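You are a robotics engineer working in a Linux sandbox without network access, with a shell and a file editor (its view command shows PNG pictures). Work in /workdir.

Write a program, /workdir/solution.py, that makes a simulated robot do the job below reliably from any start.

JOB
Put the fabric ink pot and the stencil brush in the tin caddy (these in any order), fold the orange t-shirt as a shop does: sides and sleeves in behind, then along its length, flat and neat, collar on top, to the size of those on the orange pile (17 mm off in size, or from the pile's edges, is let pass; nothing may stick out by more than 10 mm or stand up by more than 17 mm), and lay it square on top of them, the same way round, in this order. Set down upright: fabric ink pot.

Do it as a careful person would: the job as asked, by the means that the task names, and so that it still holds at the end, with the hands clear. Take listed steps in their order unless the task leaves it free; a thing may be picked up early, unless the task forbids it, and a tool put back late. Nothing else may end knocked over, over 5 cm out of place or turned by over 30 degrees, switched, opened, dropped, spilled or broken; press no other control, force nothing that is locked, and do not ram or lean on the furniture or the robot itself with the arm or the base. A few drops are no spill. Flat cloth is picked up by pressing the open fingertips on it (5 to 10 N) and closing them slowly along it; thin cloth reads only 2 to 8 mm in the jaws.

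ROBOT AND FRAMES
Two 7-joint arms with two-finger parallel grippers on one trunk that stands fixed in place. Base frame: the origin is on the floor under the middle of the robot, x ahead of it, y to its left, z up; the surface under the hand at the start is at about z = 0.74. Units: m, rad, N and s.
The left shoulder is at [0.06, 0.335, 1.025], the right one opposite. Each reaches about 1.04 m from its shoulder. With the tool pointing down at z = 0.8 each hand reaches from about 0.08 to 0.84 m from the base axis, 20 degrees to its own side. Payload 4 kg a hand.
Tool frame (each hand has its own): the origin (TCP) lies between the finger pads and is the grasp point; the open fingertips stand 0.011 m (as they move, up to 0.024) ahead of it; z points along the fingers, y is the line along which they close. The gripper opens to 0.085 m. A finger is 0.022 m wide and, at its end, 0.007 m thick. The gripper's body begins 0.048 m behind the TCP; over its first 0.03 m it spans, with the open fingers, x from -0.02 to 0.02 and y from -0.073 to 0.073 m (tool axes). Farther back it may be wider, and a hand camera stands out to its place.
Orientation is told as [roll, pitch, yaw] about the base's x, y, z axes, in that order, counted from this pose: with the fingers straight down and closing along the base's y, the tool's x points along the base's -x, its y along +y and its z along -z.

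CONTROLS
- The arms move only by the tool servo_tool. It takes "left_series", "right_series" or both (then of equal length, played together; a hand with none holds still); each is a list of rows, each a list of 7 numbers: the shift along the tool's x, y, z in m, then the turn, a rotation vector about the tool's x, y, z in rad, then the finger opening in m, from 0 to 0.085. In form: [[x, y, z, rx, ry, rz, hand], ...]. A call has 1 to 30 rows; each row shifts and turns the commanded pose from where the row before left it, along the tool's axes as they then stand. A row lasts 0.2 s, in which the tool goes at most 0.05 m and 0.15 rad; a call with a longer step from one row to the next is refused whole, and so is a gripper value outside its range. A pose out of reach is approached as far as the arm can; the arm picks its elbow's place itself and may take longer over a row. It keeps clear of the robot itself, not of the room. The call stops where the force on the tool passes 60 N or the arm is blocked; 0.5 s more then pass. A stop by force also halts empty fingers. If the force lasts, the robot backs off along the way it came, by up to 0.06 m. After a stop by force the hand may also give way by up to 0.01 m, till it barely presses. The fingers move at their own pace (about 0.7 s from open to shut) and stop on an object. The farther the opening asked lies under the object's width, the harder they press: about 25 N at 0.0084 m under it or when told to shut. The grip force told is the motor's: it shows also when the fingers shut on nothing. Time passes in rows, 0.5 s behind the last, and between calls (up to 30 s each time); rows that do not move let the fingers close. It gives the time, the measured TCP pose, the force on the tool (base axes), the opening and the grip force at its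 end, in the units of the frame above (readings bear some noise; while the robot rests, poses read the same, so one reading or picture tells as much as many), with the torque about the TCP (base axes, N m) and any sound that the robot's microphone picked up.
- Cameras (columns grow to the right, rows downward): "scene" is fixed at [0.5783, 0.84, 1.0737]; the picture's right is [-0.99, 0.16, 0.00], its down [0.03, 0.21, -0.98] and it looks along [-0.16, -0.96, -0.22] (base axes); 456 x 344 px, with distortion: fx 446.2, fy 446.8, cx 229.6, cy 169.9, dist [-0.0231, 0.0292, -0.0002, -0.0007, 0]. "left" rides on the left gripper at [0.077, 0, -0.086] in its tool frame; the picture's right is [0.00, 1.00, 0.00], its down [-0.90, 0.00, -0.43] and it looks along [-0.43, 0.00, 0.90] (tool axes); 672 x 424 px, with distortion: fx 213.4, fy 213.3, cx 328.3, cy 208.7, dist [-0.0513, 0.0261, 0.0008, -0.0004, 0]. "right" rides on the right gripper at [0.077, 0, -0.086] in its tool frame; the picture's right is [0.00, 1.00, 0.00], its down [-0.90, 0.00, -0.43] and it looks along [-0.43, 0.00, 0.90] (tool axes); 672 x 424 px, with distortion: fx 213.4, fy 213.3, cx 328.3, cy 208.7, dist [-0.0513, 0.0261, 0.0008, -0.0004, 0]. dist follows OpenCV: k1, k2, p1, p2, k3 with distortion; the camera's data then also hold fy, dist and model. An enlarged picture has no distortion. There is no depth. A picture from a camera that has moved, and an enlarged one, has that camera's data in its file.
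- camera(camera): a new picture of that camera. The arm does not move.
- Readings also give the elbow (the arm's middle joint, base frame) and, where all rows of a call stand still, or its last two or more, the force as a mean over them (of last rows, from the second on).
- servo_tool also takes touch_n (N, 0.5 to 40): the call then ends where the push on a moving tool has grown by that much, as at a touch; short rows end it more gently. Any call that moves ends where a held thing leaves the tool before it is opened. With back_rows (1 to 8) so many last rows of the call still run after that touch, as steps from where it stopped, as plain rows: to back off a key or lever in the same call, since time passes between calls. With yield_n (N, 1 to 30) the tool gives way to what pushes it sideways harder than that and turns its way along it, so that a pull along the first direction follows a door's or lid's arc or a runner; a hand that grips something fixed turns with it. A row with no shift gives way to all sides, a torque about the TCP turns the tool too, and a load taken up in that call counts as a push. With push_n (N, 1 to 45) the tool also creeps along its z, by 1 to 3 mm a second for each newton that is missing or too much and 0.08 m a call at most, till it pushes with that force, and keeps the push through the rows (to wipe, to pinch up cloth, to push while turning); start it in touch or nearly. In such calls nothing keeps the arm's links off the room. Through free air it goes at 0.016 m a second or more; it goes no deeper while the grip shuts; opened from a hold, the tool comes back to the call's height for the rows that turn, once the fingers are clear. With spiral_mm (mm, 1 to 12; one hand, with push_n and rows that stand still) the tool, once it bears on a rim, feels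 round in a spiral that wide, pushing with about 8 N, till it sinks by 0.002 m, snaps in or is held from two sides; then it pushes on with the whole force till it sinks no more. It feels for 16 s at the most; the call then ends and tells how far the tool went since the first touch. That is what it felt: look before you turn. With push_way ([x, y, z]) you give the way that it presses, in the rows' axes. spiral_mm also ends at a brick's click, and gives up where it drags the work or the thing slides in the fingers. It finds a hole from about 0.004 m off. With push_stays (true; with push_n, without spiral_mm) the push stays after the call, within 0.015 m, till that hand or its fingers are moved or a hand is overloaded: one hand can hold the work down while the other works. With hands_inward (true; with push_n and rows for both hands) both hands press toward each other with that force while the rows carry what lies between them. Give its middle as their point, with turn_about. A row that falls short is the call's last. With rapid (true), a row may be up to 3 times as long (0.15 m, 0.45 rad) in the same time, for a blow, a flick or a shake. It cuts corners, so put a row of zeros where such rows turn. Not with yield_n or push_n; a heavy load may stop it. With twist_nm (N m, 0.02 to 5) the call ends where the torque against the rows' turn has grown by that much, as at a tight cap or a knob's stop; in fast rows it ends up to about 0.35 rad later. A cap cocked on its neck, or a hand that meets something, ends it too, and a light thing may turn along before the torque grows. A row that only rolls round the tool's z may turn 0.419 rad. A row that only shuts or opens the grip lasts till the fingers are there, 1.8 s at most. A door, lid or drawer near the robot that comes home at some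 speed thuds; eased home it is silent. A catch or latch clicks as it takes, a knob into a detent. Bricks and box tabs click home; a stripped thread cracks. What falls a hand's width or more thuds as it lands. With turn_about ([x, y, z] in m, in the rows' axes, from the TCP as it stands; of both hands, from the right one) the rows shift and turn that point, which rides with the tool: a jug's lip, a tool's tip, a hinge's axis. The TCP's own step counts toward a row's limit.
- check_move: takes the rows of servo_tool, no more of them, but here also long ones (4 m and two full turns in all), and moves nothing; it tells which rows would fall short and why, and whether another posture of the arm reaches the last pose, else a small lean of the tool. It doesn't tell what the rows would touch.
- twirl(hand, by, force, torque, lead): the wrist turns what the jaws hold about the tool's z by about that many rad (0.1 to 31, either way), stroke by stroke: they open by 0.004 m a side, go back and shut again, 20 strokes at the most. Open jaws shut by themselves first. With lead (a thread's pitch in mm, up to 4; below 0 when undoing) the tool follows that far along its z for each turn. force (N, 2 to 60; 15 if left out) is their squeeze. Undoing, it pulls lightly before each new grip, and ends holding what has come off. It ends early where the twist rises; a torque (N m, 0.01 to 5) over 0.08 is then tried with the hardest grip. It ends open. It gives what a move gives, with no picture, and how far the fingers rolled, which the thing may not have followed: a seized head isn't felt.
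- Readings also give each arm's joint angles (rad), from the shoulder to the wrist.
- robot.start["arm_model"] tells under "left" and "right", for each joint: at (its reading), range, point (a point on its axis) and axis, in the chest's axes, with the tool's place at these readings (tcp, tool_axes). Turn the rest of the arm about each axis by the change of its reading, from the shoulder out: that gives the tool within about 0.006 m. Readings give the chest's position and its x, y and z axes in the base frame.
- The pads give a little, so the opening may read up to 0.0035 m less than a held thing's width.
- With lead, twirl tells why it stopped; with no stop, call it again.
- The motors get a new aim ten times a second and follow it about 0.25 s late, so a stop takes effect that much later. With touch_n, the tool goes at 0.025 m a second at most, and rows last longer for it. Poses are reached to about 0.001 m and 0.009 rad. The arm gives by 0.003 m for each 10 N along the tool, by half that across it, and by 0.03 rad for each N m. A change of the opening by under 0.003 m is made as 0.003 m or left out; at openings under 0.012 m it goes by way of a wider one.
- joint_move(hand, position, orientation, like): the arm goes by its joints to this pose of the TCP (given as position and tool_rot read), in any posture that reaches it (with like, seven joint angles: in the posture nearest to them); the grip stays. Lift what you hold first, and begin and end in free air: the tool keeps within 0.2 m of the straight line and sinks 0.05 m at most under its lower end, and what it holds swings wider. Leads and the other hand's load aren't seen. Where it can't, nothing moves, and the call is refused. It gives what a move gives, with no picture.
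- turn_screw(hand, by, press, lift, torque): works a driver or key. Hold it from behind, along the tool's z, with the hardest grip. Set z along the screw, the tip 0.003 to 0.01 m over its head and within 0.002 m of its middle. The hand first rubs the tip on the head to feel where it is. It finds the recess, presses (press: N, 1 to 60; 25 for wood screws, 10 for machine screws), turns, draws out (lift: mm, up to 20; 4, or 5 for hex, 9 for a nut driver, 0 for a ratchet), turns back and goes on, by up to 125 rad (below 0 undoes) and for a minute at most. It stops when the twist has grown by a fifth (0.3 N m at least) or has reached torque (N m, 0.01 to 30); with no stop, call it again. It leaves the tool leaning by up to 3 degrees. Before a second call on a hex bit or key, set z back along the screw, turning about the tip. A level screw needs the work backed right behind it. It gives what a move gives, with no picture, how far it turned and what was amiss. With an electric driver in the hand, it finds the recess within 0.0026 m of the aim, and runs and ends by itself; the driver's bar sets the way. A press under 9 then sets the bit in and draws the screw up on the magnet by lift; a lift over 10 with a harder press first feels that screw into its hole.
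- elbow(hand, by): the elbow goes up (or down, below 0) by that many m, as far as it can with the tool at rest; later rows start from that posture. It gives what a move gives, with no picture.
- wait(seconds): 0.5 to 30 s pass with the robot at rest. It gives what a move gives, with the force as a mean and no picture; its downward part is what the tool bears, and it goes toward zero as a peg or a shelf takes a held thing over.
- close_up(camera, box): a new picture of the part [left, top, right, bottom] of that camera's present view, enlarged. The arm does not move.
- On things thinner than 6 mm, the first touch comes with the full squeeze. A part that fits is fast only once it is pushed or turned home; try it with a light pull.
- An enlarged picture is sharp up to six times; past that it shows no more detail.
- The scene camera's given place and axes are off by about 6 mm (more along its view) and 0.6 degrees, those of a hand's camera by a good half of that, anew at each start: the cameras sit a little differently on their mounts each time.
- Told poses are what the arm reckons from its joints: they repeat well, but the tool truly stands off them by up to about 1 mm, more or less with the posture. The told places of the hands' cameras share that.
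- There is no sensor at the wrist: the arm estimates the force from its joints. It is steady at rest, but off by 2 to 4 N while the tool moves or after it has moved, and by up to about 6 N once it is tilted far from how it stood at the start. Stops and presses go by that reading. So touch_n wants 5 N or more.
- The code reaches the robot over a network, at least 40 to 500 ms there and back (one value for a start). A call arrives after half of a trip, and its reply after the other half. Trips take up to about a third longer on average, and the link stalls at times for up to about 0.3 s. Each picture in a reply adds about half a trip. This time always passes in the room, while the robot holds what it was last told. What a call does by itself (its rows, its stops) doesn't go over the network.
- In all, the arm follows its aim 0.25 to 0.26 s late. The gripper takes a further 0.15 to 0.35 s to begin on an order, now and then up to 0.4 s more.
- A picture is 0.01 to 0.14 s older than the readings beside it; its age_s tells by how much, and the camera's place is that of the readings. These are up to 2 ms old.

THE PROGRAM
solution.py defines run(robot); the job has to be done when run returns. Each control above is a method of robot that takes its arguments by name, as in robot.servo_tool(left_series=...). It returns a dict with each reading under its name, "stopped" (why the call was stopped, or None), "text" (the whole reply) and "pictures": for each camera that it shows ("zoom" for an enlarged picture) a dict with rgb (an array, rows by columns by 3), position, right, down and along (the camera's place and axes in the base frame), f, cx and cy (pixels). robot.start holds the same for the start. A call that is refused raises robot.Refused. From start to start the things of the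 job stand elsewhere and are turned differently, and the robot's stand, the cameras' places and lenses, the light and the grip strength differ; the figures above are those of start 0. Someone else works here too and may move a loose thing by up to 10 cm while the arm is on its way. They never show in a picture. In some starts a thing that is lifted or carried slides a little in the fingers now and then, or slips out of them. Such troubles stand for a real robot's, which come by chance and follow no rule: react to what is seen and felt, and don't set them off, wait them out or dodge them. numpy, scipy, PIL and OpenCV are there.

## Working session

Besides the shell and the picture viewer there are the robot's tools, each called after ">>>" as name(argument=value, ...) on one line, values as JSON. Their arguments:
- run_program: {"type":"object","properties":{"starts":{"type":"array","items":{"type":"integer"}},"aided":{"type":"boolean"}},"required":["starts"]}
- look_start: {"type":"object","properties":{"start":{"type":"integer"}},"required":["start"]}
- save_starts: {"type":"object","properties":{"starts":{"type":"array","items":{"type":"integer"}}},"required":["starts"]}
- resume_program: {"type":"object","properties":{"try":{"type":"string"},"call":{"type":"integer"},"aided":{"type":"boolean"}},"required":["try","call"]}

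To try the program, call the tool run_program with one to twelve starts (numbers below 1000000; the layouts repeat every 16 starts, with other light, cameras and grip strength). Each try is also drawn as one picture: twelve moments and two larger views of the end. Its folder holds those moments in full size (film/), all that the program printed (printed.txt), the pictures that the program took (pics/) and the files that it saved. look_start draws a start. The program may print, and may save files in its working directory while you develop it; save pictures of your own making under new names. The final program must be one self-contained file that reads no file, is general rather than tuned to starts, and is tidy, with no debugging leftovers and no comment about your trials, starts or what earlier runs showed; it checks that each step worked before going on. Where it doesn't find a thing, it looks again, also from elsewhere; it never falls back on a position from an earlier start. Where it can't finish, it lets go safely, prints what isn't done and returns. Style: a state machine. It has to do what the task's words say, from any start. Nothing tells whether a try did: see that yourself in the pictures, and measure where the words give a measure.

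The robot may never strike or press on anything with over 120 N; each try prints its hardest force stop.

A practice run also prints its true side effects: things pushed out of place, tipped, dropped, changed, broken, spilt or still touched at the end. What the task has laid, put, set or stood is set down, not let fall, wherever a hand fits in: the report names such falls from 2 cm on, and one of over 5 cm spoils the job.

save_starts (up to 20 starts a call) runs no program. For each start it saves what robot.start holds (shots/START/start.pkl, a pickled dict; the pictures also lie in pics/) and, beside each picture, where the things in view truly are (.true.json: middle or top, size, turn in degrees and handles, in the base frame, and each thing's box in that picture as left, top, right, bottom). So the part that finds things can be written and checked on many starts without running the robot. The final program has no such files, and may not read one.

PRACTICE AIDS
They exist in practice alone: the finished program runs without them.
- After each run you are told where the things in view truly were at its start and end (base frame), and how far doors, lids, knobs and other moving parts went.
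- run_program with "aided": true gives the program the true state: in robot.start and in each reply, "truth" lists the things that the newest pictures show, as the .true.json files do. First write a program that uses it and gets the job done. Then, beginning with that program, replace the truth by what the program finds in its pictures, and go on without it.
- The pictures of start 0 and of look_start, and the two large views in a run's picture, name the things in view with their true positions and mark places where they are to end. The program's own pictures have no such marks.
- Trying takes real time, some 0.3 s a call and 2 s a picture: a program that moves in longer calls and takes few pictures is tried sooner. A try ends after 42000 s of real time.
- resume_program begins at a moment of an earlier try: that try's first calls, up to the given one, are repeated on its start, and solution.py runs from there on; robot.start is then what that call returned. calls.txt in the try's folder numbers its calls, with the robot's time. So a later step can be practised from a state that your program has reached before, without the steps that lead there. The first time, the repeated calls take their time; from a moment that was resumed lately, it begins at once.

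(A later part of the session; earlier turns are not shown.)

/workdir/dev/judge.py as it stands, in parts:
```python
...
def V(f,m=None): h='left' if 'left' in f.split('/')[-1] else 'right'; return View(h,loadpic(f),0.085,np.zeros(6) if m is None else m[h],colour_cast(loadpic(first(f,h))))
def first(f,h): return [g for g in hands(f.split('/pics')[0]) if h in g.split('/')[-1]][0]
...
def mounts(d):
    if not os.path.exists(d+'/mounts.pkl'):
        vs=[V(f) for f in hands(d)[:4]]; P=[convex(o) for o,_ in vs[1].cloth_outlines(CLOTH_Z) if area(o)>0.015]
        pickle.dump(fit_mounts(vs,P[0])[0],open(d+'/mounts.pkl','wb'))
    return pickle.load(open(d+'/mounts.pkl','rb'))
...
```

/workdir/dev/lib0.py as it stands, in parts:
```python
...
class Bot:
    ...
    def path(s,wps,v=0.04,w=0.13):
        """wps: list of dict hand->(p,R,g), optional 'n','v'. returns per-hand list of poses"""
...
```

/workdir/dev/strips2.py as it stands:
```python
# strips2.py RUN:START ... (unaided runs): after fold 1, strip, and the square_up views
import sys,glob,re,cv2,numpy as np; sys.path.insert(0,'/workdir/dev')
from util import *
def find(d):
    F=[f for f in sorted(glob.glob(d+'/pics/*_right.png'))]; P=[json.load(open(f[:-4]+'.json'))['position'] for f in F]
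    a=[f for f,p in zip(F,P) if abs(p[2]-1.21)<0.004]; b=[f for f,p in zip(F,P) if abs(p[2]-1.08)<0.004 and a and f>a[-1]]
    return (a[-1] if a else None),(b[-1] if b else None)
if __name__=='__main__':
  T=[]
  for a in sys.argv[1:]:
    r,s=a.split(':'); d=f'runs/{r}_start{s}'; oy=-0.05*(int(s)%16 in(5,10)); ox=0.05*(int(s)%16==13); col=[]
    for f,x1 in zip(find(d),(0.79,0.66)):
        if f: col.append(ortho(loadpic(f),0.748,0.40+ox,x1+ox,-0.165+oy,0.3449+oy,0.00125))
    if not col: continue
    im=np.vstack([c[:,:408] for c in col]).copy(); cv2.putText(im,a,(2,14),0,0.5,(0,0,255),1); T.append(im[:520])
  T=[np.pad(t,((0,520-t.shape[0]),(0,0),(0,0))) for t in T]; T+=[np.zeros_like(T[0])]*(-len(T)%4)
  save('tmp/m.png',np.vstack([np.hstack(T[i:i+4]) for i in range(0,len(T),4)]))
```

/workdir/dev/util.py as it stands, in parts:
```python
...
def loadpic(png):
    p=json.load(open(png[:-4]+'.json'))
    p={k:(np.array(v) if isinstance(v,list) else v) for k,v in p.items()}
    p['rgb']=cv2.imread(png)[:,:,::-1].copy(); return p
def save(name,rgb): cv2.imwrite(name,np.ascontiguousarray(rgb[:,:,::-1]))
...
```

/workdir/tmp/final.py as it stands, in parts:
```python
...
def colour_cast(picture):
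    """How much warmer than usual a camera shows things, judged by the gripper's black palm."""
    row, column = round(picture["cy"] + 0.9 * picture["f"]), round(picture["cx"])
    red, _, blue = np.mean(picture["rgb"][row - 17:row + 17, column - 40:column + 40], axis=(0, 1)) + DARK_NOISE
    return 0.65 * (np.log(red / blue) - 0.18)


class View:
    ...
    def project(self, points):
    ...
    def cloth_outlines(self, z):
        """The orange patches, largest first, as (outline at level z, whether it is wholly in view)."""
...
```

>>> run_program(starts=[654,655,656,657,658,659,660,661,662,663,664,665], aided=true)

```text
start 654: the program ran to its end; ended at 303 s after 142 calls; force stops 0; side effects: none; picture: runs/045_start654/film.png
truly, at the start (base frame, m): fabric ink pot middle [0.481, -0.212, 0.766], turned -94.0 degrees; tin caddy top [0.735, -0.365, 0.743], turned -90.0 degrees; stencil brush middle [0.523, 0.214, 0.752], turned 153.0 degrees; orange t-shirt middle [0.646, -0.005, 0.742], its own corners (two of the hem, then the upper outer ends) [[0.415, 0.161, 0.742], [0.415, -0.172, 0.742], [0.761, -0.258, 0.743], [0.761, 0.247, 0.743]], the middle of its top edge [0.849, -0.005, 0.742], 100% lying open; folded orange t-shirt middle [0.536, -0.36, 0.771], turned -89.0 degrees; folded orange t-shirt middle [0.535, -0.368, 0.75], turned -91.0 degrees; tin caddy middle [0.735, -0.365, 0.755], turned -90.0 degrees; checked napkin middle [0.607, 0.469, 0.76], its own corners [[0.706, 0.527, 0.741], [0.653, 0.406, 0.741], [0.652, 0.416, 0.756], [0.493, 0.545, 0.741]], 28% lying open
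truly, at the end (base frame, m): fabric ink pot middle [0.762, -0.405, 0.77], turned 178.0 degrees; tin caddy top [0.735, -0.365, 0.743], turned -90.0 degrees; stencil brush middle [0.736, -0.334, 0.756], turned -53.0 degrees; orange t-shirt middle [0.522, -0.355, 0.795], its own corners (two of the hem, then the upper outer ends) [[0.609, -0.322, 0.785], [0.601, -0.421, 0.785], [0.586, -0.306, 0.798], [0.574, -0.41, 0.799]], the middle of its top edge [0.639, -0.345, 0.783], 29% lying open; folded orange t-shirt middle [0.536, -0.36, 0.771], turned -89.0 degrees; folded orange t-shirt middle [0.535, -0.368, 0.75], turned -91.0 degrees; tin caddy middle [0.735, -0.365, 0.755], turned -90.0 degrees
The job is done.

start 655: the program ran to its end; ended at 327 s after 139 calls; force stops 0; side effects: none; picture: runs/045_start655/film.png
truly, at the start (base frame, m): fabric ink pot middle [0.513, -0.206, 0.766], turned -102.0 degrees; tin caddy top [0.735, -0.365, 0.743], turned -90.0 degrees; stencil brush middle [0.615, 0.241, 0.752], turned -26.0 degrees; orange t-shirt middle [0.646, -0.005, 0.742], its own corners (two of the hem, then the upper outer ends) [[0.415, 0.162, 0.742], [0.415, -0.171, 0.742], [0.761, -0.257, 0.743], [0.761, 0.247, 0.743]], the middle of its top edge [0.849, -0.005, 0.742], 100% lying open; folded orange t-shirt middle [0.536, -0.36, 0.771], turned -89.0 degrees; folded orange t-shirt middle [0.535, -0.368, 0.75], turned -91.0 degrees; tin caddy middle [0.735, -0.365, 0.755], turned -90.0 degrees
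truly, at the end (base frame, m): fabric ink pot middle [0.754, -0.4, 0.77], turned 165.0 degrees; tin caddy top [0.735, -0.365, 0.743], turned -90.0 degrees; stencil brush middle [0.736, -0.33, 0.756], turned -50.0 degrees; orange t-shirt middle [0.523, -0.354, 0.795], its own corners (two of the hem, then the upper outer ends) [[0.607, -0.318, 0.789], [0.599, -0.379, 0.786], [0.597, -0.307, 0.804], [0.579, -0.389, 0.792]], the middle of its top edge [0.64, -0.353, 0.783], 29% lying open; folded orange t-shirt middle [0.536, -0.36, 0.771], turned -89.0 degrees; folded orange t-shirt middle [0.535, -0.368, 0.75], turned -91.0 degrees; tin caddy middle [0.735, -0.365, 0.755], turned -90.0 degrees; checked napkin middle [0.607, 0.469, 0.76], its own corners [[0.706, 0.527, 0.741], [0.652, 0.406, 0.741], [0.652, 0.416, 0.756], [0.493, 0.545, 0.741]], 28% lying open
The job is done.

start 656: the program ran to its end; ended at 276 s after 122 calls; force stops 0; side effects: none; picture: runs/045_start656/film.png
truly, at the start (base frame, m): fabric ink pot middle [0.51, -0.214, 0.766], turned -98.0 degrees; tin caddy top [0.735, -0.365, 0.743], turned -90.0 degrees; stencil brush middle [0.545, 0.254, 0.787], turned -113.0 degrees; orange t-shirt middle [0.646, -0.005, 0.742], its own corners (two of the hem, then the upper outer ends) [[0.415, 0.161, 0.742], [0.415, -0.172, 0.742], [0.761, -0.258, 0.743], [0.761, 0.247, 0.743]], the middle of its top edge [0.849, -0.005, 0.742], 100% lying open; folded orange t-shirt middle [0.536, -0.36, 0.771], turned -89.0 degrees; folded orange t-shirt middle [0.535, -0.368, 0.75], turned -91.0 degrees; tin caddy middle [0.735, -0.365, 0.755], turned -90.0 degrees; checked napkin middle [0.607, 0.469, 0.76], its own corners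 [[0.706, 0.527, 0.741], [0.653, 0.406, 0.741], [0.652, 0.416, 0.756], [0.493, 0.545, 0.741]], 28% lying open
truly, at the end (base frame, m): fabric ink pot middle [0.754, -0.397, 0.77], turned 171.0 degrees; tin caddy top [0.735, -0.365, 0.743], turned -90.0 degrees; stencil brush middle [0.76, -0.326, 0.791], turned -164.0 degrees; orange t-shirt middle [0.523, -0.357, 0.796], its own corners (two of the hem, then the upper outer ends) [[0.596, -0.325, 0.784], [0.61, -0.406, 0.785], [0.594, -0.322, 0.798], [0.583, -0.39, 0.795]], the middle of its top edge [0.639, -0.362, 0.783], 29% lying open; folded orange t-shirt middle [0.536, -0.36, 0.771], turned -89.0 degrees; folded orange t-shirt middle [0.535, -0.368, 0.75], turned -91.0 degrees; tin caddy middle [0.735, -0.365, 0.755], turned -90.0 degrees; checked napkin middle [0.607, 0.469, 0.76], its own corners [[0.706, 0.527, 0.741], [0.653, 0.406, 0.741], [0.652, 0.416, 0.756], [0.493, 0.545, 0.741]], 28% lying open
The job is done.

start 657: the program ran to its end; ended at 325 s after 147 calls; force stops 0; side effects: none; picture: runs/045_start657/film.png
truly, at the start (base frame, m): fabric ink pot middle [0.573, -0.209, 0.766], turned -89.0 degrees; tin caddy top [0.735, -0.365, 0.743], turned -90.0 degrees; stencil brush middle [0.595, 0.273, 0.787], turned -57.0 degrees; orange t-shirt middle [0.646, -0.005, 0.742], its own corners (two of the hem, then the upper outer ends) [[0.415, 0.162, 0.742], [0.415, -0.171, 0.742], [0.761, -0.257, 0.743], [0.761, 0.247, 0.743]], the middle of its top edge [0.849, -0.005, 0.742], 100% lying open; folded orange t-shirt middle [0.536, -0.36, 0.771], turned -89.0 degrees; folded orange t-shirt middle [0.535, -0.368, 0.75], turned -91.0 degrees; tin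 caddy middle [0.735, -0.365, 0.755], turned -90.0 degrees; checked napkin middle [0.607, 0.469, 0.76], its own corners [[0.706, 0.527, 0.741], [0.652, 0.406, 0.741], [0.652, 0.416, 0.756], [0.493, 0.545, 0.741]], 28% lying open
truly, at the end (base frame, m): fabric ink pot middle [0.754, -0.398, 0.77], turned -180.0 degrees; tin caddy top [0.735, -0.365, 0.743], turned -90.0 degrees; stencil brush middle [0.757, -0.327, 0.791], turned 138.0 degrees; orange t-shirt middle [0.519, -0.359, 0.796], its own corners (two of the hem, then the upper outer ends) [[0.612, -0.308, 0.786], [0.609, -0.399, 0.783], [0.595, -0.318, 0.8], [0.556, -0.41, 0.799]], the middle of its top edge [0.633, -0.353, 0.783], 28% lying open; folded orange t-shirt middle [0.536, -0.36, 0.771], turned -89.0 degrees; folded orange t-shirt middle [0.535, -0.368, 0.75], turned -91.0 degrees; tin caddy middle [0.735, -0.365, 0.755], turned -90.0 degrees
The job is done.

start 658: the program ran to its end; ended at 320 s after 122 calls; force stops 0; side effects: none; picture: runs/045_start658/film.png
truly, at the start (base frame, m): fabric ink pot middle [0.564, -0.206, 0.766], turned -87.0 degrees; tin caddy top [0.735, -0.365, 0.743], turned -90.0 degrees; stencil brush middle [0.5, 0.181, 0.787], turned -96.0 degrees; orange t-shirt middle [0.646, -0.005, 0.742], its own corners (two of the hem, then the upper outer ends) [[0.415, 0.161, 0.742], [0.415, -0.172, 0.742], [0.761, -0.258, 0.743], [0.761, 0.247, 0.743]], the middle of its top edge [0.849, -0.005, 0.742], 100% lying open; folded orange t-shirt middle [0.536, -0.36, 0.771], turned -89.0 degrees; folded orange t-shirt middle [0.535, -0.368, 0.75], turned -91.0 degrees; tin caddy middle [0.735, -0.365, 0.755], turned -90.0 degrees
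truly, at the end (base frame, m): fabric ink pot middle [0.756, -0.399, 0.77], turned -177.0 degrees; tin caddy top [0.735, -0.365, 0.743], turned -90.0 degrees; stencil brush middle [0.76, -0.327, 0.791], turned -146.0 degrees; orange t-shirt middle [0.524, -0.358, 0.796], its own corners (two of the hem, then the upper outer ends) [[0.619, -0.303, 0.786], [0.602, -0.413, 0.785], [0.587, -0.312, 0.802], [0.584, -0.358, 0.789]], the middle of its top edge [0.641, -0.356, 0.783], 28% lying open; folded orange t-shirt middle [0.536, -0.36, 0.771], turned -89.0 degrees; folded orange t-shirt middle [0.535, -0.368, 0.75], turned -91.0 degrees; tin caddy middle [0.735, -0.365, 0.755], turned -90.0 degrees
The job is done.

start 659: the program ran to its end; ended at 339 s after 148 calls; force stops 0; side effects: none; picture: runs/045_start659/film.png
truly, at the start (base frame, m): fabric ink pot middle [0.559, -0.208, 0.766], turned -77.0 degrees; tin caddy top [0.735, -0.365, 0.743], turned -90.0 degrees; stencil brush middle [0.562, 0.296, 0.752], turned 133.0 degrees; orange t-shirt middle [0.646, -0.005, 0.742], its own corners (two of the hem, then the upper outer ends) [[0.415, 0.162, 0.742], [0.415, -0.171, 0.742], [0.761, -0.257, 0.743], [0.761, 0.247, 0.743]], the middle of its top edge [0.849, -0.005, 0.742], 100% lying open; folded orange t-shirt middle [0.536, -0.36, 0.771], turned -89.0 degrees; folded orange t-shirt middle [0.535, -0.368, 0.75], turned -91.0 degrees; checked napkin middle [0.607, 0.469, 0.76], its own corners [[0.706, 0.527, 0.741], [0.652, 0.406, 0.741], [0.652, 0.416, 0.756], [0.493, 0.545, 0.741]], 28% lying open; tin caddy middle [0.735, -0.365, 0.755], turned -90.0 degrees
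truly, at the end (base frame, m): fabric ink pot middle [0.761, -0.403, 0.77], turned -169.0 degrees; tin caddy top [0.735, -0.365, 0.743], turned -90.0 degrees; stencil brush middle [0.735, -0.332, 0.756], turned 129.0 degrees; orange t-shirt middle [0.522, -0.352, 0.795], its own corners (two of the hem, then the upper outer ends) [[0.602, -0.31, 0.784], [0.61, -0.406, 0.786], [0.588, -0.305, 0.797], [0.574, -0.4, 0.791]], the middle of its top edge [0.642, -0.353, 0.783], 28% lying open; folded orange t-shirt middle [0.536, -0.36, 0.771], turned -89.0 degrees; folded orange t-shirt middle [0.535, -0.368, 0.75], turned -91.0 degrees; tin caddy middle [0.735, -0.365, 0.755], turned -90.0 degrees
The job is done.

start 660: the program ran to its end; ended at 299 s after 131 calls; force stops 0; side effects: none; picture: runs/045_start660/film.png
truly, at the start (base frame, m): fabric ink pot middle [0.505, -0.214, 0.766], turned -80.0 degrees; tin caddy top [0.735, -0.365, 0.743], turned -90.0 degrees; stencil brush middle [0.465, 0.197, 0.787], turned -119.0 degrees; orange t-shirt middle [0.646, -0.005, 0.742], its own corners (two of the hem, then the upper outer ends) [[0.415, 0.161, 0.742], [0.415, -0.172, 0.742], [0.761, -0.258, 0.743], [0.761, 0.247, 0.743]], the middle of its top edge [0.849, -0.005, 0.742], 100% lying open; folded orange t-shirt middle [0.536, -0.36, 0.771], turned -89.0 degrees; folded orange t-shirt middle [0.535, -0.368, 0.75], turned -91.0 degrees; tin caddy middle [0.735, -0.365, 0.755], turned -90.0 degrees
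truly, at the end (base frame, m): fabric ink pot middle [0.755, -0.394, 0.77], turned -172.0 degrees; tin caddy top [0.735, -0.365, 0.743], turned -90.0 degrees; stencil brush middle [0.758, -0.326, 0.791], turned -172.0 degrees; orange t-shirt middle [0.525, -0.354, 0.795], its own corners (two of the hem, then the upper outer ends) [[0.619, -0.289, 0.786], [0.613, -0.391, 0.785], [0.592, -0.31, 0.796], [0.568, -0.346, 0.79]], the middle of its top edge [0.642, -0.358, 0.783], 28% lying open; folded orange t-shirt middle [0.536, -0.36, 0.771], turned -89.0 degrees; folded orange t-shirt middle [0.535, -0.368, 0.75], turned -91.0 degrees; tin caddy middle [0.735, -0.365, 0.755], turned -90.0 degrees; checked napkin middle [0.607, 0.469, 0.76], its own corners [[0.706, 0.527, 0.741], [0.653, 0.406, 0.741], [0.652, 0.416, 0.756], [0.493, 0.545, 0.741]], 28% lying open
The job is done.

start 661: the program ran to its end; ended at 278 s after 125 calls; force stops 0; side effects: none; picture: runs/045_start661/film.png
truly, at the start (base frame, m): fabric ink pot middle [0.499, -0.257, 0.766], turned -91.0 degrees; tin caddy top [0.735, -0.415, 0.743], turned -90.0 degrees; stencil brush middle [0.542, 0.18, 0.787], turned -120.0 degrees; orange t-shirt middle [0.646, -0.055, 0.742], its own corners (two of the hem, then the upper outer ends) [[0.415, 0.111, 0.742], [0.415, -0.222, 0.742], [0.761, -0.308, 0.743], [0.761, 0.197, 0.743]], the middle of its top edge [0.849, -0.055, 0.742], 100% lying open; folded orange t-shirt middle [0.536, -0.41, 0.771], turned -89.0 degrees; folded orange t-shirt middle [0.535, -0.418, 0.75], turned -91.0 degrees; tin caddy middle [0.735, -0.415, 0.755], turned -90.0 degrees
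truly, at the end (base frame, m): fabric ink pot middle [0.754, -0.448, 0.77], turned 176.0 degrees; tin caddy top [0.735, -0.415, 0.743], turned -90.0 degrees; stencil brush middle [0.763, -0.379, 0.791], turned -168.0 degrees; orange t-shirt middle [0.521, -0.41, 0.795], its own corners (two of the hem, then the upper outer ends) [[0.625, -0.358, 0.787], [0.616, -0.474, 0.786], [0.594, -0.374, 0.796], [0.555, -0.436, 0.787]], the middle of its top edge [0.629, -0.41, 0.783], 27% lying open; folded orange t-shirt middle [0.536, -0.41, 0.771], turned -89.0 degrees; folded orange t-shirt middle [0.535, -0.418, 0.75], turned -91.0 degrees; tin caddy middle [0.735, -0.415, 0.755], turned -90.0 degrees; checked napkin middle [0.607, 0.419, 0.76], its own corners [[0.706, 0.477, 0.741], [0.653, 0.356, 0.741], [0.652, 0.366, 0.756], [0.493, 0.495, 0.741]], 28% lying open
The job is done.

start 662: the program ran to its end; ended at 235 s after 86 calls; force stops 0; side effects: none; picture: runs/045_start662/film.png
truly, at the start (base frame, m): fabric ink pot middle [0.48, -0.206, 0.766], turned -82.0 degrees; tin caddy top [0.735, -0.365, 0.743], turned -90.0 degrees; stencil brush middle [0.587, 0.257, 0.787], turned -116.0 degrees; orange t-shirt middle [0.646, -0.005, 0.742], its own corners (two of the hem, then the upper outer ends) [[0.415, 0.161, 0.742], [0.415, -0.172, 0.742], [0.761, -0.258, 0.743], [0.761, 0.247, 0.743]], the middle of its top edge [0.849, -0.005, 0.742], 100% lying open; folded orange t-shirt middle [0.536, -0.36, 0.771], turned -89.0 degrees; folded orange t-shirt middle [0.535, -0.368, 0.75], turned -91.0 degrees; tin caddy middle [0.735, -0.365, 0.755], turned -90.0 degrees
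truly, at the end (base frame, m): fabric ink pot middle [0.763, -0.41, 0.77], turned -169.0 degrees; tin caddy top [0.735, -0.365, 0.743], turned -90.0 degrees; stencil brush middle [0.755, -0.362, 0.791], turned -169.0 degrees; orange t-shirt middle [0.525, 0.126, 0.747], its own corners (two of the hem, then the upper outer ends) [[0.447, -0.113, 0.742], [0.594, -0.097, 0.741], [0.489, 0.242, 0.745], [0.566, 0.221, 0.741]], the middle of its top edge [0.507, 0.326, 0.748], 59% lying open; checked napkin middle [0.607, 0.469, 0.76], its own corners [[0.706, 0.527, 0.741], [0.653, 0.406, 0.741], [0.652, 0.416, 0.756], [0.493, 0.545, 0.741]], 28% lying open
pinch_middle: the sides are not folded in neatly
Not done: fold the t-shirt; lay it square on the pile.

start 663: the program ran to its end; ended at 263 s after 122 calls; force stops 0; side effects: none; picture: runs/045_start663/film.png
truly, at the start (base frame, m): fabric ink pot middle [0.479, -0.207, 0.766], turned -101.0 degrees; tin caddy top [0.735, -0.365, 0.743], turned -90.0 degrees; stencil brush middle [0.573, 0.186, 0.787], turned -126.0 degrees; orange t-shirt middle [0.646, -0.005, 0.742], its own corners (two of the hem, then the upper outer ends) [[0.415, 0.161, 0.742], [0.415, -0.172, 0.742], [0.761, -0.258, 0.743], [0.761, 0.247, 0.743]], the middle of its top edge [0.849, -0.005, 0.742], 100% lying open; folded orange t-shirt middle [0.536, -0.36, 0.771], turned -89.0 degrees; folded orange t-shirt middle [0.535, -0.368, 0.75], turned -91.0 degrees; tin caddy middle [0.735, -0.365, 0.755], turned -90.0 degrees
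truly, at the end (base frame, m): fabric ink pot middle [0.753, -0.399, 0.77], turned 168.0 degrees; tin caddy top [0.735, -0.365, 0.743], turned -90.0 degrees; stencil brush middle [0.759, -0.328, 0.791], turned -171.0 degrees; orange t-shirt middle [0.52, -0.355, 0.795], its own corners (two of the hem, then the upper outer ends) [[0.604, -0.298, 0.786], [0.604, -0.407, 0.785], [0.592, -0.32, 0.798], [0.577, -0.402, 0.798]], the middle of its top edge [0.635, -0.35, 0.783], 28% lying open; folded orange t-shirt middle [0.536, -0.36, 0.771], turned -89.0 degrees; folded orange t-shirt middle [0.535, -0.368, 0.75], turned -91.0 degrees; tin caddy middle [0.735, -0.365, 0.755], turned -90.0 degrees
The job is done.

start 664: the program ran to its end; ended at 318 s after 142 calls; force stops 0; side effects: none; picture: runs/045_start664/film.png
truly, at the start (base frame, m): fabric ink pot middle [0.526, -0.217, 0.766], turned -81.0 degrees; tin caddy top [0.735, -0.365, 0.743], turned -90.0 degrees; stencil brush middle [0.608, 0.306, 0.752], turned 137.0 degrees; orange t-shirt middle [0.646, -0.005, 0.742], its own corners (two of the hem, then the upper outer ends) [[0.415, 0.161, 0.742], [0.415, -0.172, 0.742], [0.761, -0.258, 0.743], [0.761, 0.247, 0.743]], the middle of its top edge [0.849, -0.005, 0.742], 100% lying open; folded orange t-shirt middle [0.53, -0.359, 0.771], turned -90.0 degrees; folded orange t-shirt middle [0.528, -0.368, 0.75], turned -93.0 degrees; tin caddy middle [0.735, -0.365, 0.755], turned -90.0 degrees
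truly, at the end (base frame, m): fabric ink pot middle [0.759, -0.405, 0.77], turned -170.0 degrees; tin caddy top [0.735, -0.365, 0.743], turned -90.0 degrees; stencil brush middle [0.731, -0.335, 0.756], turned -52.0 degrees; orange t-shirt middle [0.512, -0.35, 0.797], its own corners (two of the hem, then the upper outer ends) [[0.591, -0.301, 0.784], [0.574, -0.371, 0.786], [0.562, -0.299, 0.803], [0.559, -0.414, 0.804]], the middle of its top edge [0.631, -0.341, 0.783], 26% lying open; folded orange t-shirt middle [0.53, -0.359, 0.771], turned -90.0 degrees; folded orange t-shirt middle [0.528, -0.368, 0.75], turned -93.0 degrees; tin caddy middle [0.735, -0.365, 0.755], turned -90.0 degrees; checked napkin middle [0.607, 0.469, 0.76], its own corners [[0.706, 0.527, 0.741], [0.653, 0.406, 0.741], [0.652, 0.416, 0.756], [0.493, 0.545, 0.741]], 28% lying open
The job is done.

start 665: the program ran to its end; ended at 305 s after 139 calls; force stops 0; side effects: none; picture: runs/045_start665/film.png
truly, at the start (base frame, m): fabric ink pot middle [0.559, -0.206, 0.766], turned -86.0 degrees; tin caddy top [0.735, -0.365, 0.743], turned -90.0 degrees; stencil brush middle [0.61, 0.287, 0.752], turned -83.0 degrees; orange t-shirt middle [0.646, -0.005, 0.742], its own corners (two of the hem, then the upper outer ends) [[0.415, 0.161, 0.742], [0.415, -0.172, 0.742], [0.761, -0.258, 0.743], [0.761, 0.247, 0.743]], the middle of its top edge [0.849, -0.005, 0.742], 100% lying open; folded orange t-shirt middle [0.536, -0.36, 0.771], turned -89.0 degrees; folded orange t-shirt middle [0.535, -0.368, 0.75], turned -91.0 degrees; tin caddy middle [0.735, -0.365, 0.755], turned -90.0 degrees; checked napkin middle [0.607, 0.469, 0.76], its own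 corners [[0.706, 0.527, 0.741], [0.653, 0.406, 0.741], [0.652, 0.416, 0.756], [0.493, 0.545, 0.741]], 28% lying open
truly, at the end (base frame, m): fabric ink pot middle [0.755, -0.404, 0.77], turned 180.0 degrees; tin caddy top [0.735, -0.365, 0.743], turned -90.0 degrees; stencil brush middle [0.735, -0.332, 0.756], turned -52.0 degrees; orange t-shirt middle [0.521, -0.356, 0.795], its own corners (two of the hem, then the upper outer ends) [[0.588, -0.317, 0.787], [0.606, -0.402, 0.783], [0.592, -0.31, 0.799], [0.574, -0.407, 0.797]], the middle of its top edge [0.638, -0.355, 0.783], 28% lying open; folded orange t-shirt middle [0.536, -0.36, 0.771], turned -89.0 degrees; folded orange t-shirt middle [0.535, -0.368, 0.75], turned -91.0 degrees; tin caddy middle [0.735, -0.365, 0.755], turned -90.0 degrees; checked napkin middle [0.607, 0.469, 0.76], its own corners [[0.706, 0.527, 0.741], [0.653, 0.406, 0.741], [0.652, 0.416, 0.756], [0.493, 0.545, 0.741]], 28% lying open
The job is done.
```

```bash
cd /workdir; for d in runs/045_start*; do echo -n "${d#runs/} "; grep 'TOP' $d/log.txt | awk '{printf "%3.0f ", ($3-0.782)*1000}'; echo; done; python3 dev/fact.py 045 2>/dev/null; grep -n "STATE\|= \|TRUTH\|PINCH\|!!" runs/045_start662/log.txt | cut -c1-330
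```

```text
045_start654  38  38  39  39 
045_start655  36  34  34  34 
045_start656  40  38  38  38 
045_start657  36  36  37  37 
045_start658  36  36  36  36 
045_start659  38  39  38  38 
045_start660  36  35  35  35 
045_start661  36  36  36  36 
045_start662 
045_start663  37  37  37  37 
045_start664  41  39  39  39 
045_start665  37  34  33  34 
                             W     L     R    nL    nR   far  near   top  neck  hemL  hemR   slR   slL strip    hL    hR
045_start654  0            199   105    95    91    81   119   115    21    13    37    62    53    51   167   5.9   5.9
045_start655  1            193   100    94    98    78   116   114    16     5    41    20    52    30   171   5.2   7.8
045_start656  0            200   100   100    93    80   115   114    20    -4    34    47    37    31   172   5.9   7.1
045_start657  1            193    96    98    89    81   111   121    19     5    51    40    41    50   169   7.2   6.4
045_start658  0            189    92    97    88    83   114   116    18     2    56    54    47    -1   173   7.2   8.7
045_start659  1            192   104    88    86    79   115   115    20     5    49    47    54    41   166   6.4   7.6
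045_start660  0            189    97    92    93    77   118   113    17     0    70    32    49   -13   170   6.4   8.0
045_start661  1            199    95   104    94    86   107   116    18    -2    50    65    35    26   177   5.6   6.4
runs/045_start662 ERR AttributeError("'NoneType' object has no attribute 'T'")
045_start663  1            197   102    96    86    81   112   120    19     8    61    48    39    43   172   6.4   5.9
045_start664  0            189   100    89    87    80   112   119    21    18    58    12    60    55   165   6.8   7.6
045_start665  1            190    98    92    90    80   116   119    16     3    42    43    49    48   169   6.7   6.7
base                     193.5  98.6  94.8  90.4  80.4 115.5 115.4  19.4   5.9  50.8  41.6  49.2  24.4 169.5   6.4   7.5
drag                       0.8   0.5   0.3   0.2   0.6  -2.5   2.1  -1.4  -1.7  -1.8   2.5  -4.2  15.2   1.0  -0.2  -0.7
resid sd                   4.6   4.0   5.0   4.1   2.4   3.2   2.7   1.7   6.6  11.4  17.1   8.1  21.6   3.5   0.7   0.9
se of effect               2.8   2.4   3.0   2.5   1.5   1.9   1.7   1.0   4.0   6.9  10.3   4.9  13.1   2.1   0.4   0.5
mean                     193.9  98.9  95.0  90.5  80.7 114.2 116.6  18.6   5.0  49.8  42.9  46.9  32.7 170.0   6.3   7.1
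2:STATE survey call=0 real=0
9:    = find_caddy (0.7440,-0.3700,0.0) 0.1200x0.1700 top 0.770
18:    = fit_mounts ({'left': array([-0.0041,  0.0011, -0.0004, -0.0009, -0.0053, -0.004 ]), 'right': array([-0.0076, -0.0022,  0.0011, -0.0014,  0.0018,  0.0067])}, 0.0005703405377257553)
25:    = height_of_cloth 0.775
29:    = measure_stack (0.5394,-0.3510,-3.2) 0.2387x0.2118 top 0.781
30:STATE locate call=15 real=28
37:    = find_thing fabric ink pot (0.4787,-0.2068,0.0) up=True
38:STATE approach call=19 real=33
46:    = find_thing fabric ink pot (0.4801,-0.2057,0.0) up=True
50:    = find_thing fabric ink pot (0.4803,-0.2057,0.0) up=True
51:STATE take call=25 real=42
59:STATE carry_to_caddy call=28 real=46
63:    = find_caddy None
64:    = sag_of -0.0040000000000000036
67:STATE set_down call=31 real=54
74:STATE check_caddy call=34 real=59
78:    = find_thing fabric ink pot (0.7636,-0.4048,0.0) up=True
79:STATE next_thing call=36 real=61
80:STATE locate call=36 real=61
87:    = find_thing stencil brush (0.5874,0.2600,0.0) up=True
88:STATE approach call=40 real=66
96:    = find_thing stencil brush (0.5881,0.2597,0.0) up=True
100:    = find_thing stencil brush (0.5870,0.2592,0.0) up=True
101:STATE take call=46 real=73
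109:STATE carry_to_caddy call=49 real=77
113:    = find_caddy (0.7330,-0.3980,0.0) 0.1200x0.1700 top 0.770
114:    = sag_of 0.0040000000000000036
117:STATE set_down call=52 real=87
126:STATE check_caddy call=56 real=96
130:    = find_thing stencil brush (0.7554,-0.3602,0.0) up=True
131:STATE next_thing call=58 real=98
132:STATE pinch_first_side call=58 real=98
138:    = measure_shirt (0.6391,-0.0072,-0.3) 0.4399x0.3257 top 0.745
157:    PINCH pinch_first_side 0.0036 0.0036
158:STATE fold_first_side call=69 real=307
171:STATE pinch_second_side call=73 real=538
175:    TRUTH pinch_second_side {'corners': [[0.697, -0.09, 0.747], [0.758, 0.261, 0.744], [0.425, 0.317, 0.754], [0.415, -0.107, 0.748]], 'top_z': 0.762, 'own_corners': [[0.447, -0.113, 0.742], [0.697, -0.09, 0.747], [0.758, 0.261, 0.744], [0.561, 0.221, 0.741]], 'neck': [0.502, 0.327, 0.742]}
185:    PINCH pinch_second_side 0.0076 0.006
186:STATE fold_second_side call=78 real=766
193:STATE check_pile call=80 real=954
199:    = measure_stack (0.5322,-0.3611,2.0) 0.2305x0.1890 top 0.781
200:STATE pinch_middle call=83 real=958
204:    TRUTH pinch_middle {'corners': [[0.646, -0.091, 0.75], [0.612, 0.318, 0.748], [0.424, 0.305, 0.745], [0.423, -0.11, 0.742]], 'top_z': 0.767, 'own_corners': [[0.447, -0.113, 0.742], [0.594, -0.097, 0.741], [0.489, 0.242, 0.745], [0.566, 0.221, 0.741]], 'neck': [0.507, 0.326, 0.748]}
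205:    = measure_strip (0.5309,0.0815,93.3) 0.3626x0.1872 top 0.745
```

View /workdir/runs/045_start662/film.png

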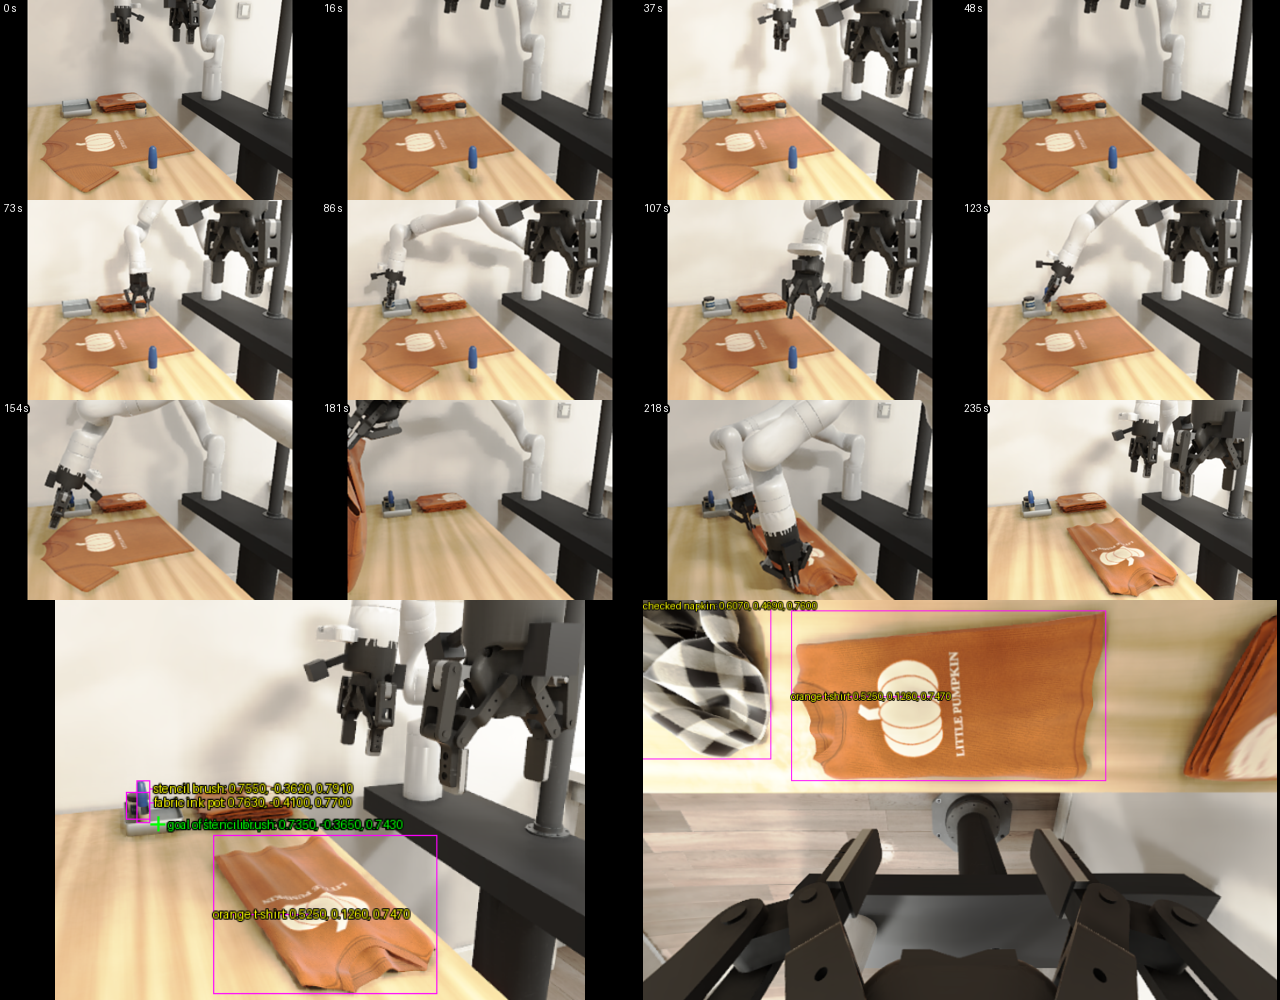

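```bash
cd /workdir && ls runs/045_start662/pics/*.png | xargs -n1 basename | tr '\n' ' '; cat src/p3_find.py; sed -n 120,200p src/p2_view.py
```

```text
000_left.png 000_right.png 000_scene.png 005_left.png 006_right.png 010_right.png 013_right.png 016_right.png 018_right.png 021_right.png 025_left.png 026_right.png 031_right.png 033_right.png 040_right.png 048_right.png 052_left.png 053_right.png 058_right.png 061_right.png 068_right.png 076_right.png 080_right.png 098_right.png 108_right.png 111_right.png 
# ---------------------------------------------------------------- the shirt, the pile and the caddy

@dataclass(frozen=True)
class Panel:
    """A flat thing: its frame lies in its middle, with u along its length."""
    frame: Frame
    length: float
    width: float
    top: float = CLOTH_Z

    @property
    def foot(self):
        """Its frame, moved to the middle of the end where u is least."""
        return self.frame.moved(u=-self.length / 2)

    def distance(self, point):
        """How far a point lies outside it, seen from above; below zero inside."""
        return float(np.max(np.abs(self.frame.local(point)) - [self.length / 2, self.width / 2]))


def measure_shirt(outline):
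    """The open shirt as a panel as wide as its body, with u from the hem to the collar."""
    points = outline[::3]
    tree = cKDTree(outline)
    centre = Frame(*middle(outline))

    def lopsidedness(x):
        frame = centre.moved(turn=x[0]).moved(v=x[1] / 100)
        mirrored = frame.local(points) * [1, -1] @ about("z", frame.yaw)[:2, :2].T + [frame.x, frame.y]
        return np.minimum(tree.query(mirrored)[0], 0.02).mean()

    rough = min(range(-90, 90, 3), key=lambda turn: lopsidedness([turn, 0]))
    fit = minimize(lopsidedness, [rough, 0], method="Nelder-Mead",
                   options={"initial_simplex": [[rough, 0], [rough + 1, 0], [rough, 0.3]], "xatol": 0.01})
    frame = centre.moved(turn=fit.x[0]).moved(v=fit.x[1] / 100)
    u, v = frame.local(outline).T
    if u[np.abs(v).argmax()] < 0:            # the sleeves are at the collar's end
        frame, u, v = frame.moved(turn=180), -u, -v
    hem = np.median(u[(u < 0) & (np.abs(v) < 0.1)])
    body = (u > hem + 0.02) & (u < hem + 0.15)
    shirt = Panel(frame.moved(u=(hem + u.max()) / 2), u.max() - hem, 2 * np.median(np.abs(v[body])))
    return shirt if fit.fun < 0.005 and 0.3 < shirt.length < 0.6 and np.ptp(v) > shirt.width + 0.05 else None


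def side_line(outline, frame, side, span):
    """The edge on one side (1 left, -1 right) of a frame's u axis as a line v = offset + slope * u."""
    u, v = frame.local(outline).T
    chosen = (u > span[0]) & (u < span[1]) & (side * v > 0)
    if chosen.sum() < 20:
        raise Trouble("an edge of the cloth is not where it should be")
    return robust_line(u[chosen], v[chosen])


def midline(outline, yaw):
    """A frame on the line midway between the side edges of folded cloth, and the width there."""
    frame = Frame(*middle(outline), yaw)
    for _ in range(2):
        u = frame.local(outline)[:, 0]
        left, right = (side_line(outline, frame, side, (u.min() + 0.025, u.max() - 0.04)) for side in (1, -1))
        frame = frame.moved(v=(left[0] + right[0]) / 2, turn=np.degrees(left[1] + right[1]) / 2)
    return frame, left[0] - right[0]


def measure_strip(outline, yaw):
    """The shirt with both sides folded in, with u from the hem to the collar."""
    frame, width = midline(outline, yaw)
    u, v = frame.local(outline).T
    hem = np.median(u[(u < 0) & (np.abs(v) < 0.4 * width)])
    return Panel(frame.moved(u=(hem + u.max()) / 2), u.max() - hem, width)


def measure_stack(outline, yaw, top):
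    """The box round a folded shirt, whose print may reach its edge; u runs about along `yaw`."""
    outline = convex(outline)
    frame, _ = midline(outline, yaw)
    seen = frame.local(outline)
    return Panel(frame.moved(*(seen.min(0) + seen.max(0)) / 2), *np.ptp(seen, axis=0), top)


CADDY = Panel(Frame(0, 0), length=0.12, width=0.17, top=TABLE_Z + 0.03)
CADDY_FLOOR_Z = TABLE_Z + 0.003
CADDY_WALL = 0.007


def find_caddy(view, near, reach):
    """The grey rectangle of the caddy's size with wood around it, within `reach` of a frame."""
    step, border = 0.002, 0.014
    inside = np.ones((round(CADDY.length / step), round(CADDY.width / step)), np.float32)
    inside = np.pad(inside, round(border / step))
    ring = 1 - inside
    span = np.arange(-reach - 0.1, reach + 0.1, step)

    def best_at(turn):
        frame = Frame(near.x, near.y, turn)
        points = frame.grid(span, span, CADDY.top)
        grey, wood, clear = (view.sample(mask, points) for mask in (view.masks["grey"], view.masks["warm"], view.clear))

        def total(image, kernel):
            return cv2.matchTemplate(image, kernel, cv2.TM_CCORR) / kernel.sum()

        filled = total(clear - 2 * wood, inside) / np.maximum(total(clear, inside), 0.6)
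        framed = total(wood - grey, ring) / np.maximum(total(clear, ring), 0.5)
        score = (filled + framed) / 2 * (total(grey, inside) > 0.25)
        i, j = np.unravel_index(score.argmax(), score.shape)
        offset = span[0] + step * (np.array([i, j]) + (np.array(inside.shape) - 1) / 2)
        return score[i, j], frame.moved(*offset)

    def best_of(turns):
        return max((best_at(turn) for turn in turns), key=lambda found: found[0])

    score, frame = best_of(best_of(range(-90, 90, 10))[1].yaw + np.arange(-6, 7, 1.5))
    return replace(CADDY, frame=frame) if score > 0.6 else None


# ---------------------------------------------------------------- the pot and the brush

@dataclass(frozen=True)
class Kind:
    """A round thing, known in a picture by one part of one colour."""
    name: str
    height: float
    radius: float
    core: str                # the View's mask that shows the core of that part
    colours: tuple           # and those that show all of it, on one ground or another
    profile: tuple           # that part: (distance from the thing's middle along its axis, radius)
    hold: float              # where along its axis it is gripped


POT = Kind("fabric ink pot", 0.052, 0.024, "dark", ("dark",), ((0.015, 0.0235), (0.026, 0.0235)), 0.012)
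BRUSH = Kind("stencil brush", 0.094, 0.012, "blue", ("bluish", "blue"),
             ((-0.006, 0.011), (0.012, 0.012), (0.043, 0.008), (0.047, 0.005)), 0.012)


@dataclass(frozen=True)
class Thing:
    """A pot or brush on the table or over it. When it lies, the frame's u runs from its foot to its top."""
    kind: Kind
    frame: Frame
    upright: bool
    floor: float = TABLE_Z

    def point(self, along=0.0):
        if self.upright:
            return self.frame.point(z=self.floor + self.kind.height / 2 + along)
        return self.frame.point(u=along, z=self.floor + self.kind.radius)

    def surface(self):
        """Points all over the coloured part."""
        angles = np.linspace(0, 2 * np.pi, 20, endpoint=False)[:, None]
        first = heading(self.frame.yaw) if self.upright else UP
        circle = np.cos(angles) * first + np.sin(angles) * heading(self.frame.yaw + 90)
        return np.vstack([self.point(along) + radius * circle for along, radius in self.kind.profile])


def agreement(thing, view, least_in_view=0.6):
    """Overlap (0 to 1) of the thing's coloured part with that colour in the picture."""
    hull = cv2.convexHull(view.project(thing.surface()).astype(np.float32))[:, 0]
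    border = 0.2 * np.sqrt(area(hull)) + 2
    low = np.maximum(hull.min(0) - border, 0).astype(int)
    high = np.minimum(hull.max(0) + border + 1, view.clear.shape[::-1]).astype(int)
    if (high - low).min() < 4:
        return 0.0
    size, scale = high - low, 4
    fine = np.zeros(size[::-1] * scale, np.uint8)
    cv2.fillConvexPoly(fine, np.round(((hull - low + 0.5) * scale - 0.5) * 16).astype(np.int32), 255, shift=4)
    window = np.s_[low[1]:high[1], low[0]:high[0]]
    model = cv2.resize(fine, tuple(map(int, size)), interpolation=cv2.INTER_AREA) / 255 * view.clear[window]
    if model.sum() < least_in_view * area(hull) + 1:
        return 0.0
    masks = (view.masks[colour][window] for colour in thing.kind.colours)
    return max(np.minimum(model, seen).sum() / np.maximum(model, seen).sum() for seen in masks)


def mean_agreement(thing, views):
    """The agreement in the two views that show the thing best."""
    return np.mean(sorted(agreement(thing, view) for view in views)[-2:])


def guesses(kind, view):
    """For each patch of the right colour and about the right size, the poses that could show so."""
    mask = cv2.morphologyEx(view.masks[kind.core].astype(np.uint8), cv2.MORPH_OPEN, np.ones((3, 3), np.uint8))
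    _, _, stats, centres = cv2.connectedComponentsWithStats(mask)
    along = np.mean([ring[0] for ring in kind.profile])
    for size, centre in zip(stats[1:, cv2.CC_STAT_AREA], centres[1:]):
        for upright, yaw in [(True, 0)] + [(False, yaw) for yaw in range(0, 360, 20)]:
            offset = Thing(kind, Frame(0, 0, yaw), upright).point(along)
            x, y, _ = view.ground([centre], offset[2])[0] - offset
            thing = Thing(kind, Frame(x, y, yaw), upright)
            if not 0.25 < size / (area(cv2.convexHull(view.project(thing.surface()).astype(np.float32))) + 1) < 4:
                break
            yield thing


def settle(thing, views):
    """The pose near this one that agrees best with the views."""
    def posed(x):
        turn = 0 if thing.upright else 3 * x[2]
        return replace(thing, frame=thing.frame.moved(x[0] / 1000, x[1] / 1000, turn))

    fit = minimize(lambda x: -mean_agreement(posed(x), views), np.zeros(3), method="Nelder-Mead",
                   options={"initial_simplex": np.vstack([np.zeros(3), 3 * np.eye(3)]), "xatol": 0.2, "fatol": 0.002})
    return -fit.fun, posed(fit.x)


def find_thing(kind, views, near, reach, upright=None):
    """The pot or brush within `reach` of a point, as all these views show it; None if they don't."""
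    found = [thing for view in views for thing in guesses(kind, view)
             if np.linalg.norm(thing.point()[:2] - near[:2]) < reach and upright in (None, thing.upright)]
    found.sort(key=lambda thing: -mean_agreement(thing, views))
    best = [thing for thing in found if thing.upright][:2] + [thing for thing in found if not thing.upright][:4]
    score, thing = max((settle(thing, views) for thing in best), key=lambda fit: fit[0], default=(0, None))
    return thing if score > 0.55 else None


def sag_of(thing, view):
    """How much lower than this the hand's own camera sees a thing that the hand holds."""
    poses = [replace(thing, frame=thing.frame.moved(u=ahead), floor=thing.floor - sag)
             for sag in np.arange(-0.004, 0.031, 0.002) for ahead in np.arange(-0.009, 0.01, 0.0015)]
    return thing.floor - max(poses, key=lambda pose: agreement(pose, view, 0.2)).floor

def convex(outline):
    """The convex hull of an outline, with a point at every millimetre."""
    corners = cv2.convexHull(outline.astype(np.float32))[:, 0].astype(float)
    return np.vstack([np.linspace(a, b, int(np.linalg.norm(b - a) / 0.001) + 1, endpoint=False)
                      for a, b in zip(corners, np.roll(corners, -1, axis=0))])


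def match_features(first, second, outline, z, patch=20, reach=30):
    """Pairs of pixels in two views that show the same spots of the cloth inside an outline."""
    step, margin = 0.001, (patch + reach + 8) * 0.001
    low, high = outline.min(0) - margin, outline.max(0) + margin
    points = Frame(0, 0).grid(np.arange(low[0], high[0], step), np.arange(low[1], high[1], step), z)
    plans = [view.sample(np.minimum(view.redness, view.cloth_redness + 0.12), points) for view in (first, second)]
    box = np.ones((2 * patch + 3,) * 2, np.uint8)
    usable = [cv2.erode((view.sample(view.clear, points) > 0.99).astype(np.uint8), box) for view in (first, second)]
    region = np.zeros(points.shape[:2], np.uint8)
    cv2.fillPoly(region, [np.round((outline - low) / step)[:, ::-1].astype(np.int32)], 1)
    region = cv2.dilate(region, np.ones((7, 7), np.uint8)) & usable[0]
    corners = cv2.goodFeaturesToTrack(plans[0], 60, 0.03, 12, mask=region, blockSize=15)
    here, there = [], []
    for column, row in [] if corners is None else corners[:, 0].astype(int):
        template = plans[0][row - patch:row + patch + 1, column - patch:column + patch + 1]
        size = patch + reach
        score = cv2.matchTemplate(plans[1][row - size:row + size + 1, column - size:column + size + 1],
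                                  template, cv2.TM_CCOEFF_NORMED)
        i, j = np.unravel_index(score.argmax(), score.shape)
        if score[i, j] > 0.85 and 0 < min(i, j) and max(i, j) < 2 * reach and usable[1][row + i - reach, column + j - reach]:
            shift = [i - reach + peak_offset(score[i - 1:i + 2, j]), j - reach + peak_offset(score[i, j - 1:j + 2]), 0]
            here.append(points[row, column])
            there.append(points[row, column] + step * np.array(shift))
    return first.project(np.reshape(here, (-1, 3))), second.project(np.reshape(there, (-1, 3)))


def peak_offset(three):
    return 0.5 * (three[0] - three[2]) / min(three[0] - 2 * three[1] + three[2], -1e-9)


def fit_mounts(views, outline):
    """How each camera truly sits on its mount, such that all views agree on the flat shirt.

    Returns the corrections by hand and the disagreement that is left.
    """
    pairs = [(a, b, *match_features(a, b, outline, CLOTH_Z)) for i, a in enumerate(views) for b in views[i + 1:]]
    pairs = [pair for pair in pairs if len(pair[2]) >= 5]
    if len(pairs) < len(views):
        raise Trouble("too little of the shirt is seen to true the cameras")
    spread = np.tile([0.006] * 3 + [0.0035] * 3, 2)

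    def mounts_of(x):
        return dict(zip(HANDS, np.split(x * spread, 2)))

    def gaps(x):
        mounts = mounts_of(x)
        return np.concatenate([(a.ground(p, CLOTH_Z, mounts[a.hand]) - b.ground(q, CLOTH_Z, mounts[b.hand]))[:, :2].ravel()
                               for a, b, p, q in pairs])

    fit = least_squares(lambda x: np.r_[gaps(x) / 0.001, x], np.zeros(12), loss="soft_l1")
    return mounts_of(fit.x), float(np.median(np.abs(gaps(fit.x))))


def height_of_cloth(first, second, outline):
    """The level at which two views agree best on the cloth inside an outline."""
    centre, half = middle(outline), 0.42 * np.ptp(outline, axis=0)
    spans = [np.arange(-h, h, 0.002) for h in half]

    def likeness(z):
        points = Frame(*centre).grid(*spans, z)
        both = np.minimum(first.sample(first.clear, points), second.sample(second.clear, points)) > 0.99
        if both.mean() < 0.5:
            return 0.0
        return np.corrcoef(*(view.sample(view.redness, points)[both] for view in (first, second)))[0, 1]

    level = max(np.arange(TABLE_Z, TABLE_Z + 0.12, 0.001), key=likeness)
    if likeness(level) < 0.7:
        raise Trouble("the top of the pile is not seen from two sides")
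    return float(level)
```

```bash
cd /workdir && cat > tmp/v.py <<'E'
import sys; sys.path.insert(0,'dev')
from judge import *
d='runs/045_start662'; m=mounts(d); T=[]
for n in ('006','018','040','068','111','108'):
    f=f'{d}/pics/{n}_right.png'; v=V(f,m); im=loadpic(f)['rgb'].copy()
    for o,w in v.cloth_outlines(0.771): cv2.polylines(im,[v.project(np.c_[o,np.full(len(o),0.771)]).astype(np.int32)],True,(0,0,255) if w else (255,0,255),1)
    k=np.zeros_like(im); k[v.masks['warm']]=(160,120,40); k[v.masks['grey']]=(0,160,255); k[v.masks['grey']&v.masks['warm']]=(0,255,0)
    print(n,round(v.cloth_redness,2),round(colour_cast(loadpic(first(f,'right'))),2))
    T.append(np.hstack([im,k])[:300])
save('tmp/v.png',np.vstack(T[:5]))
E
python3 tmp/v.py
```

```text
006 0.32 0.0
018 0.32 0.0
040 0.32 0.0
068 0.32 0.0
111 0.32 0.0
108 0.32 0.0
```

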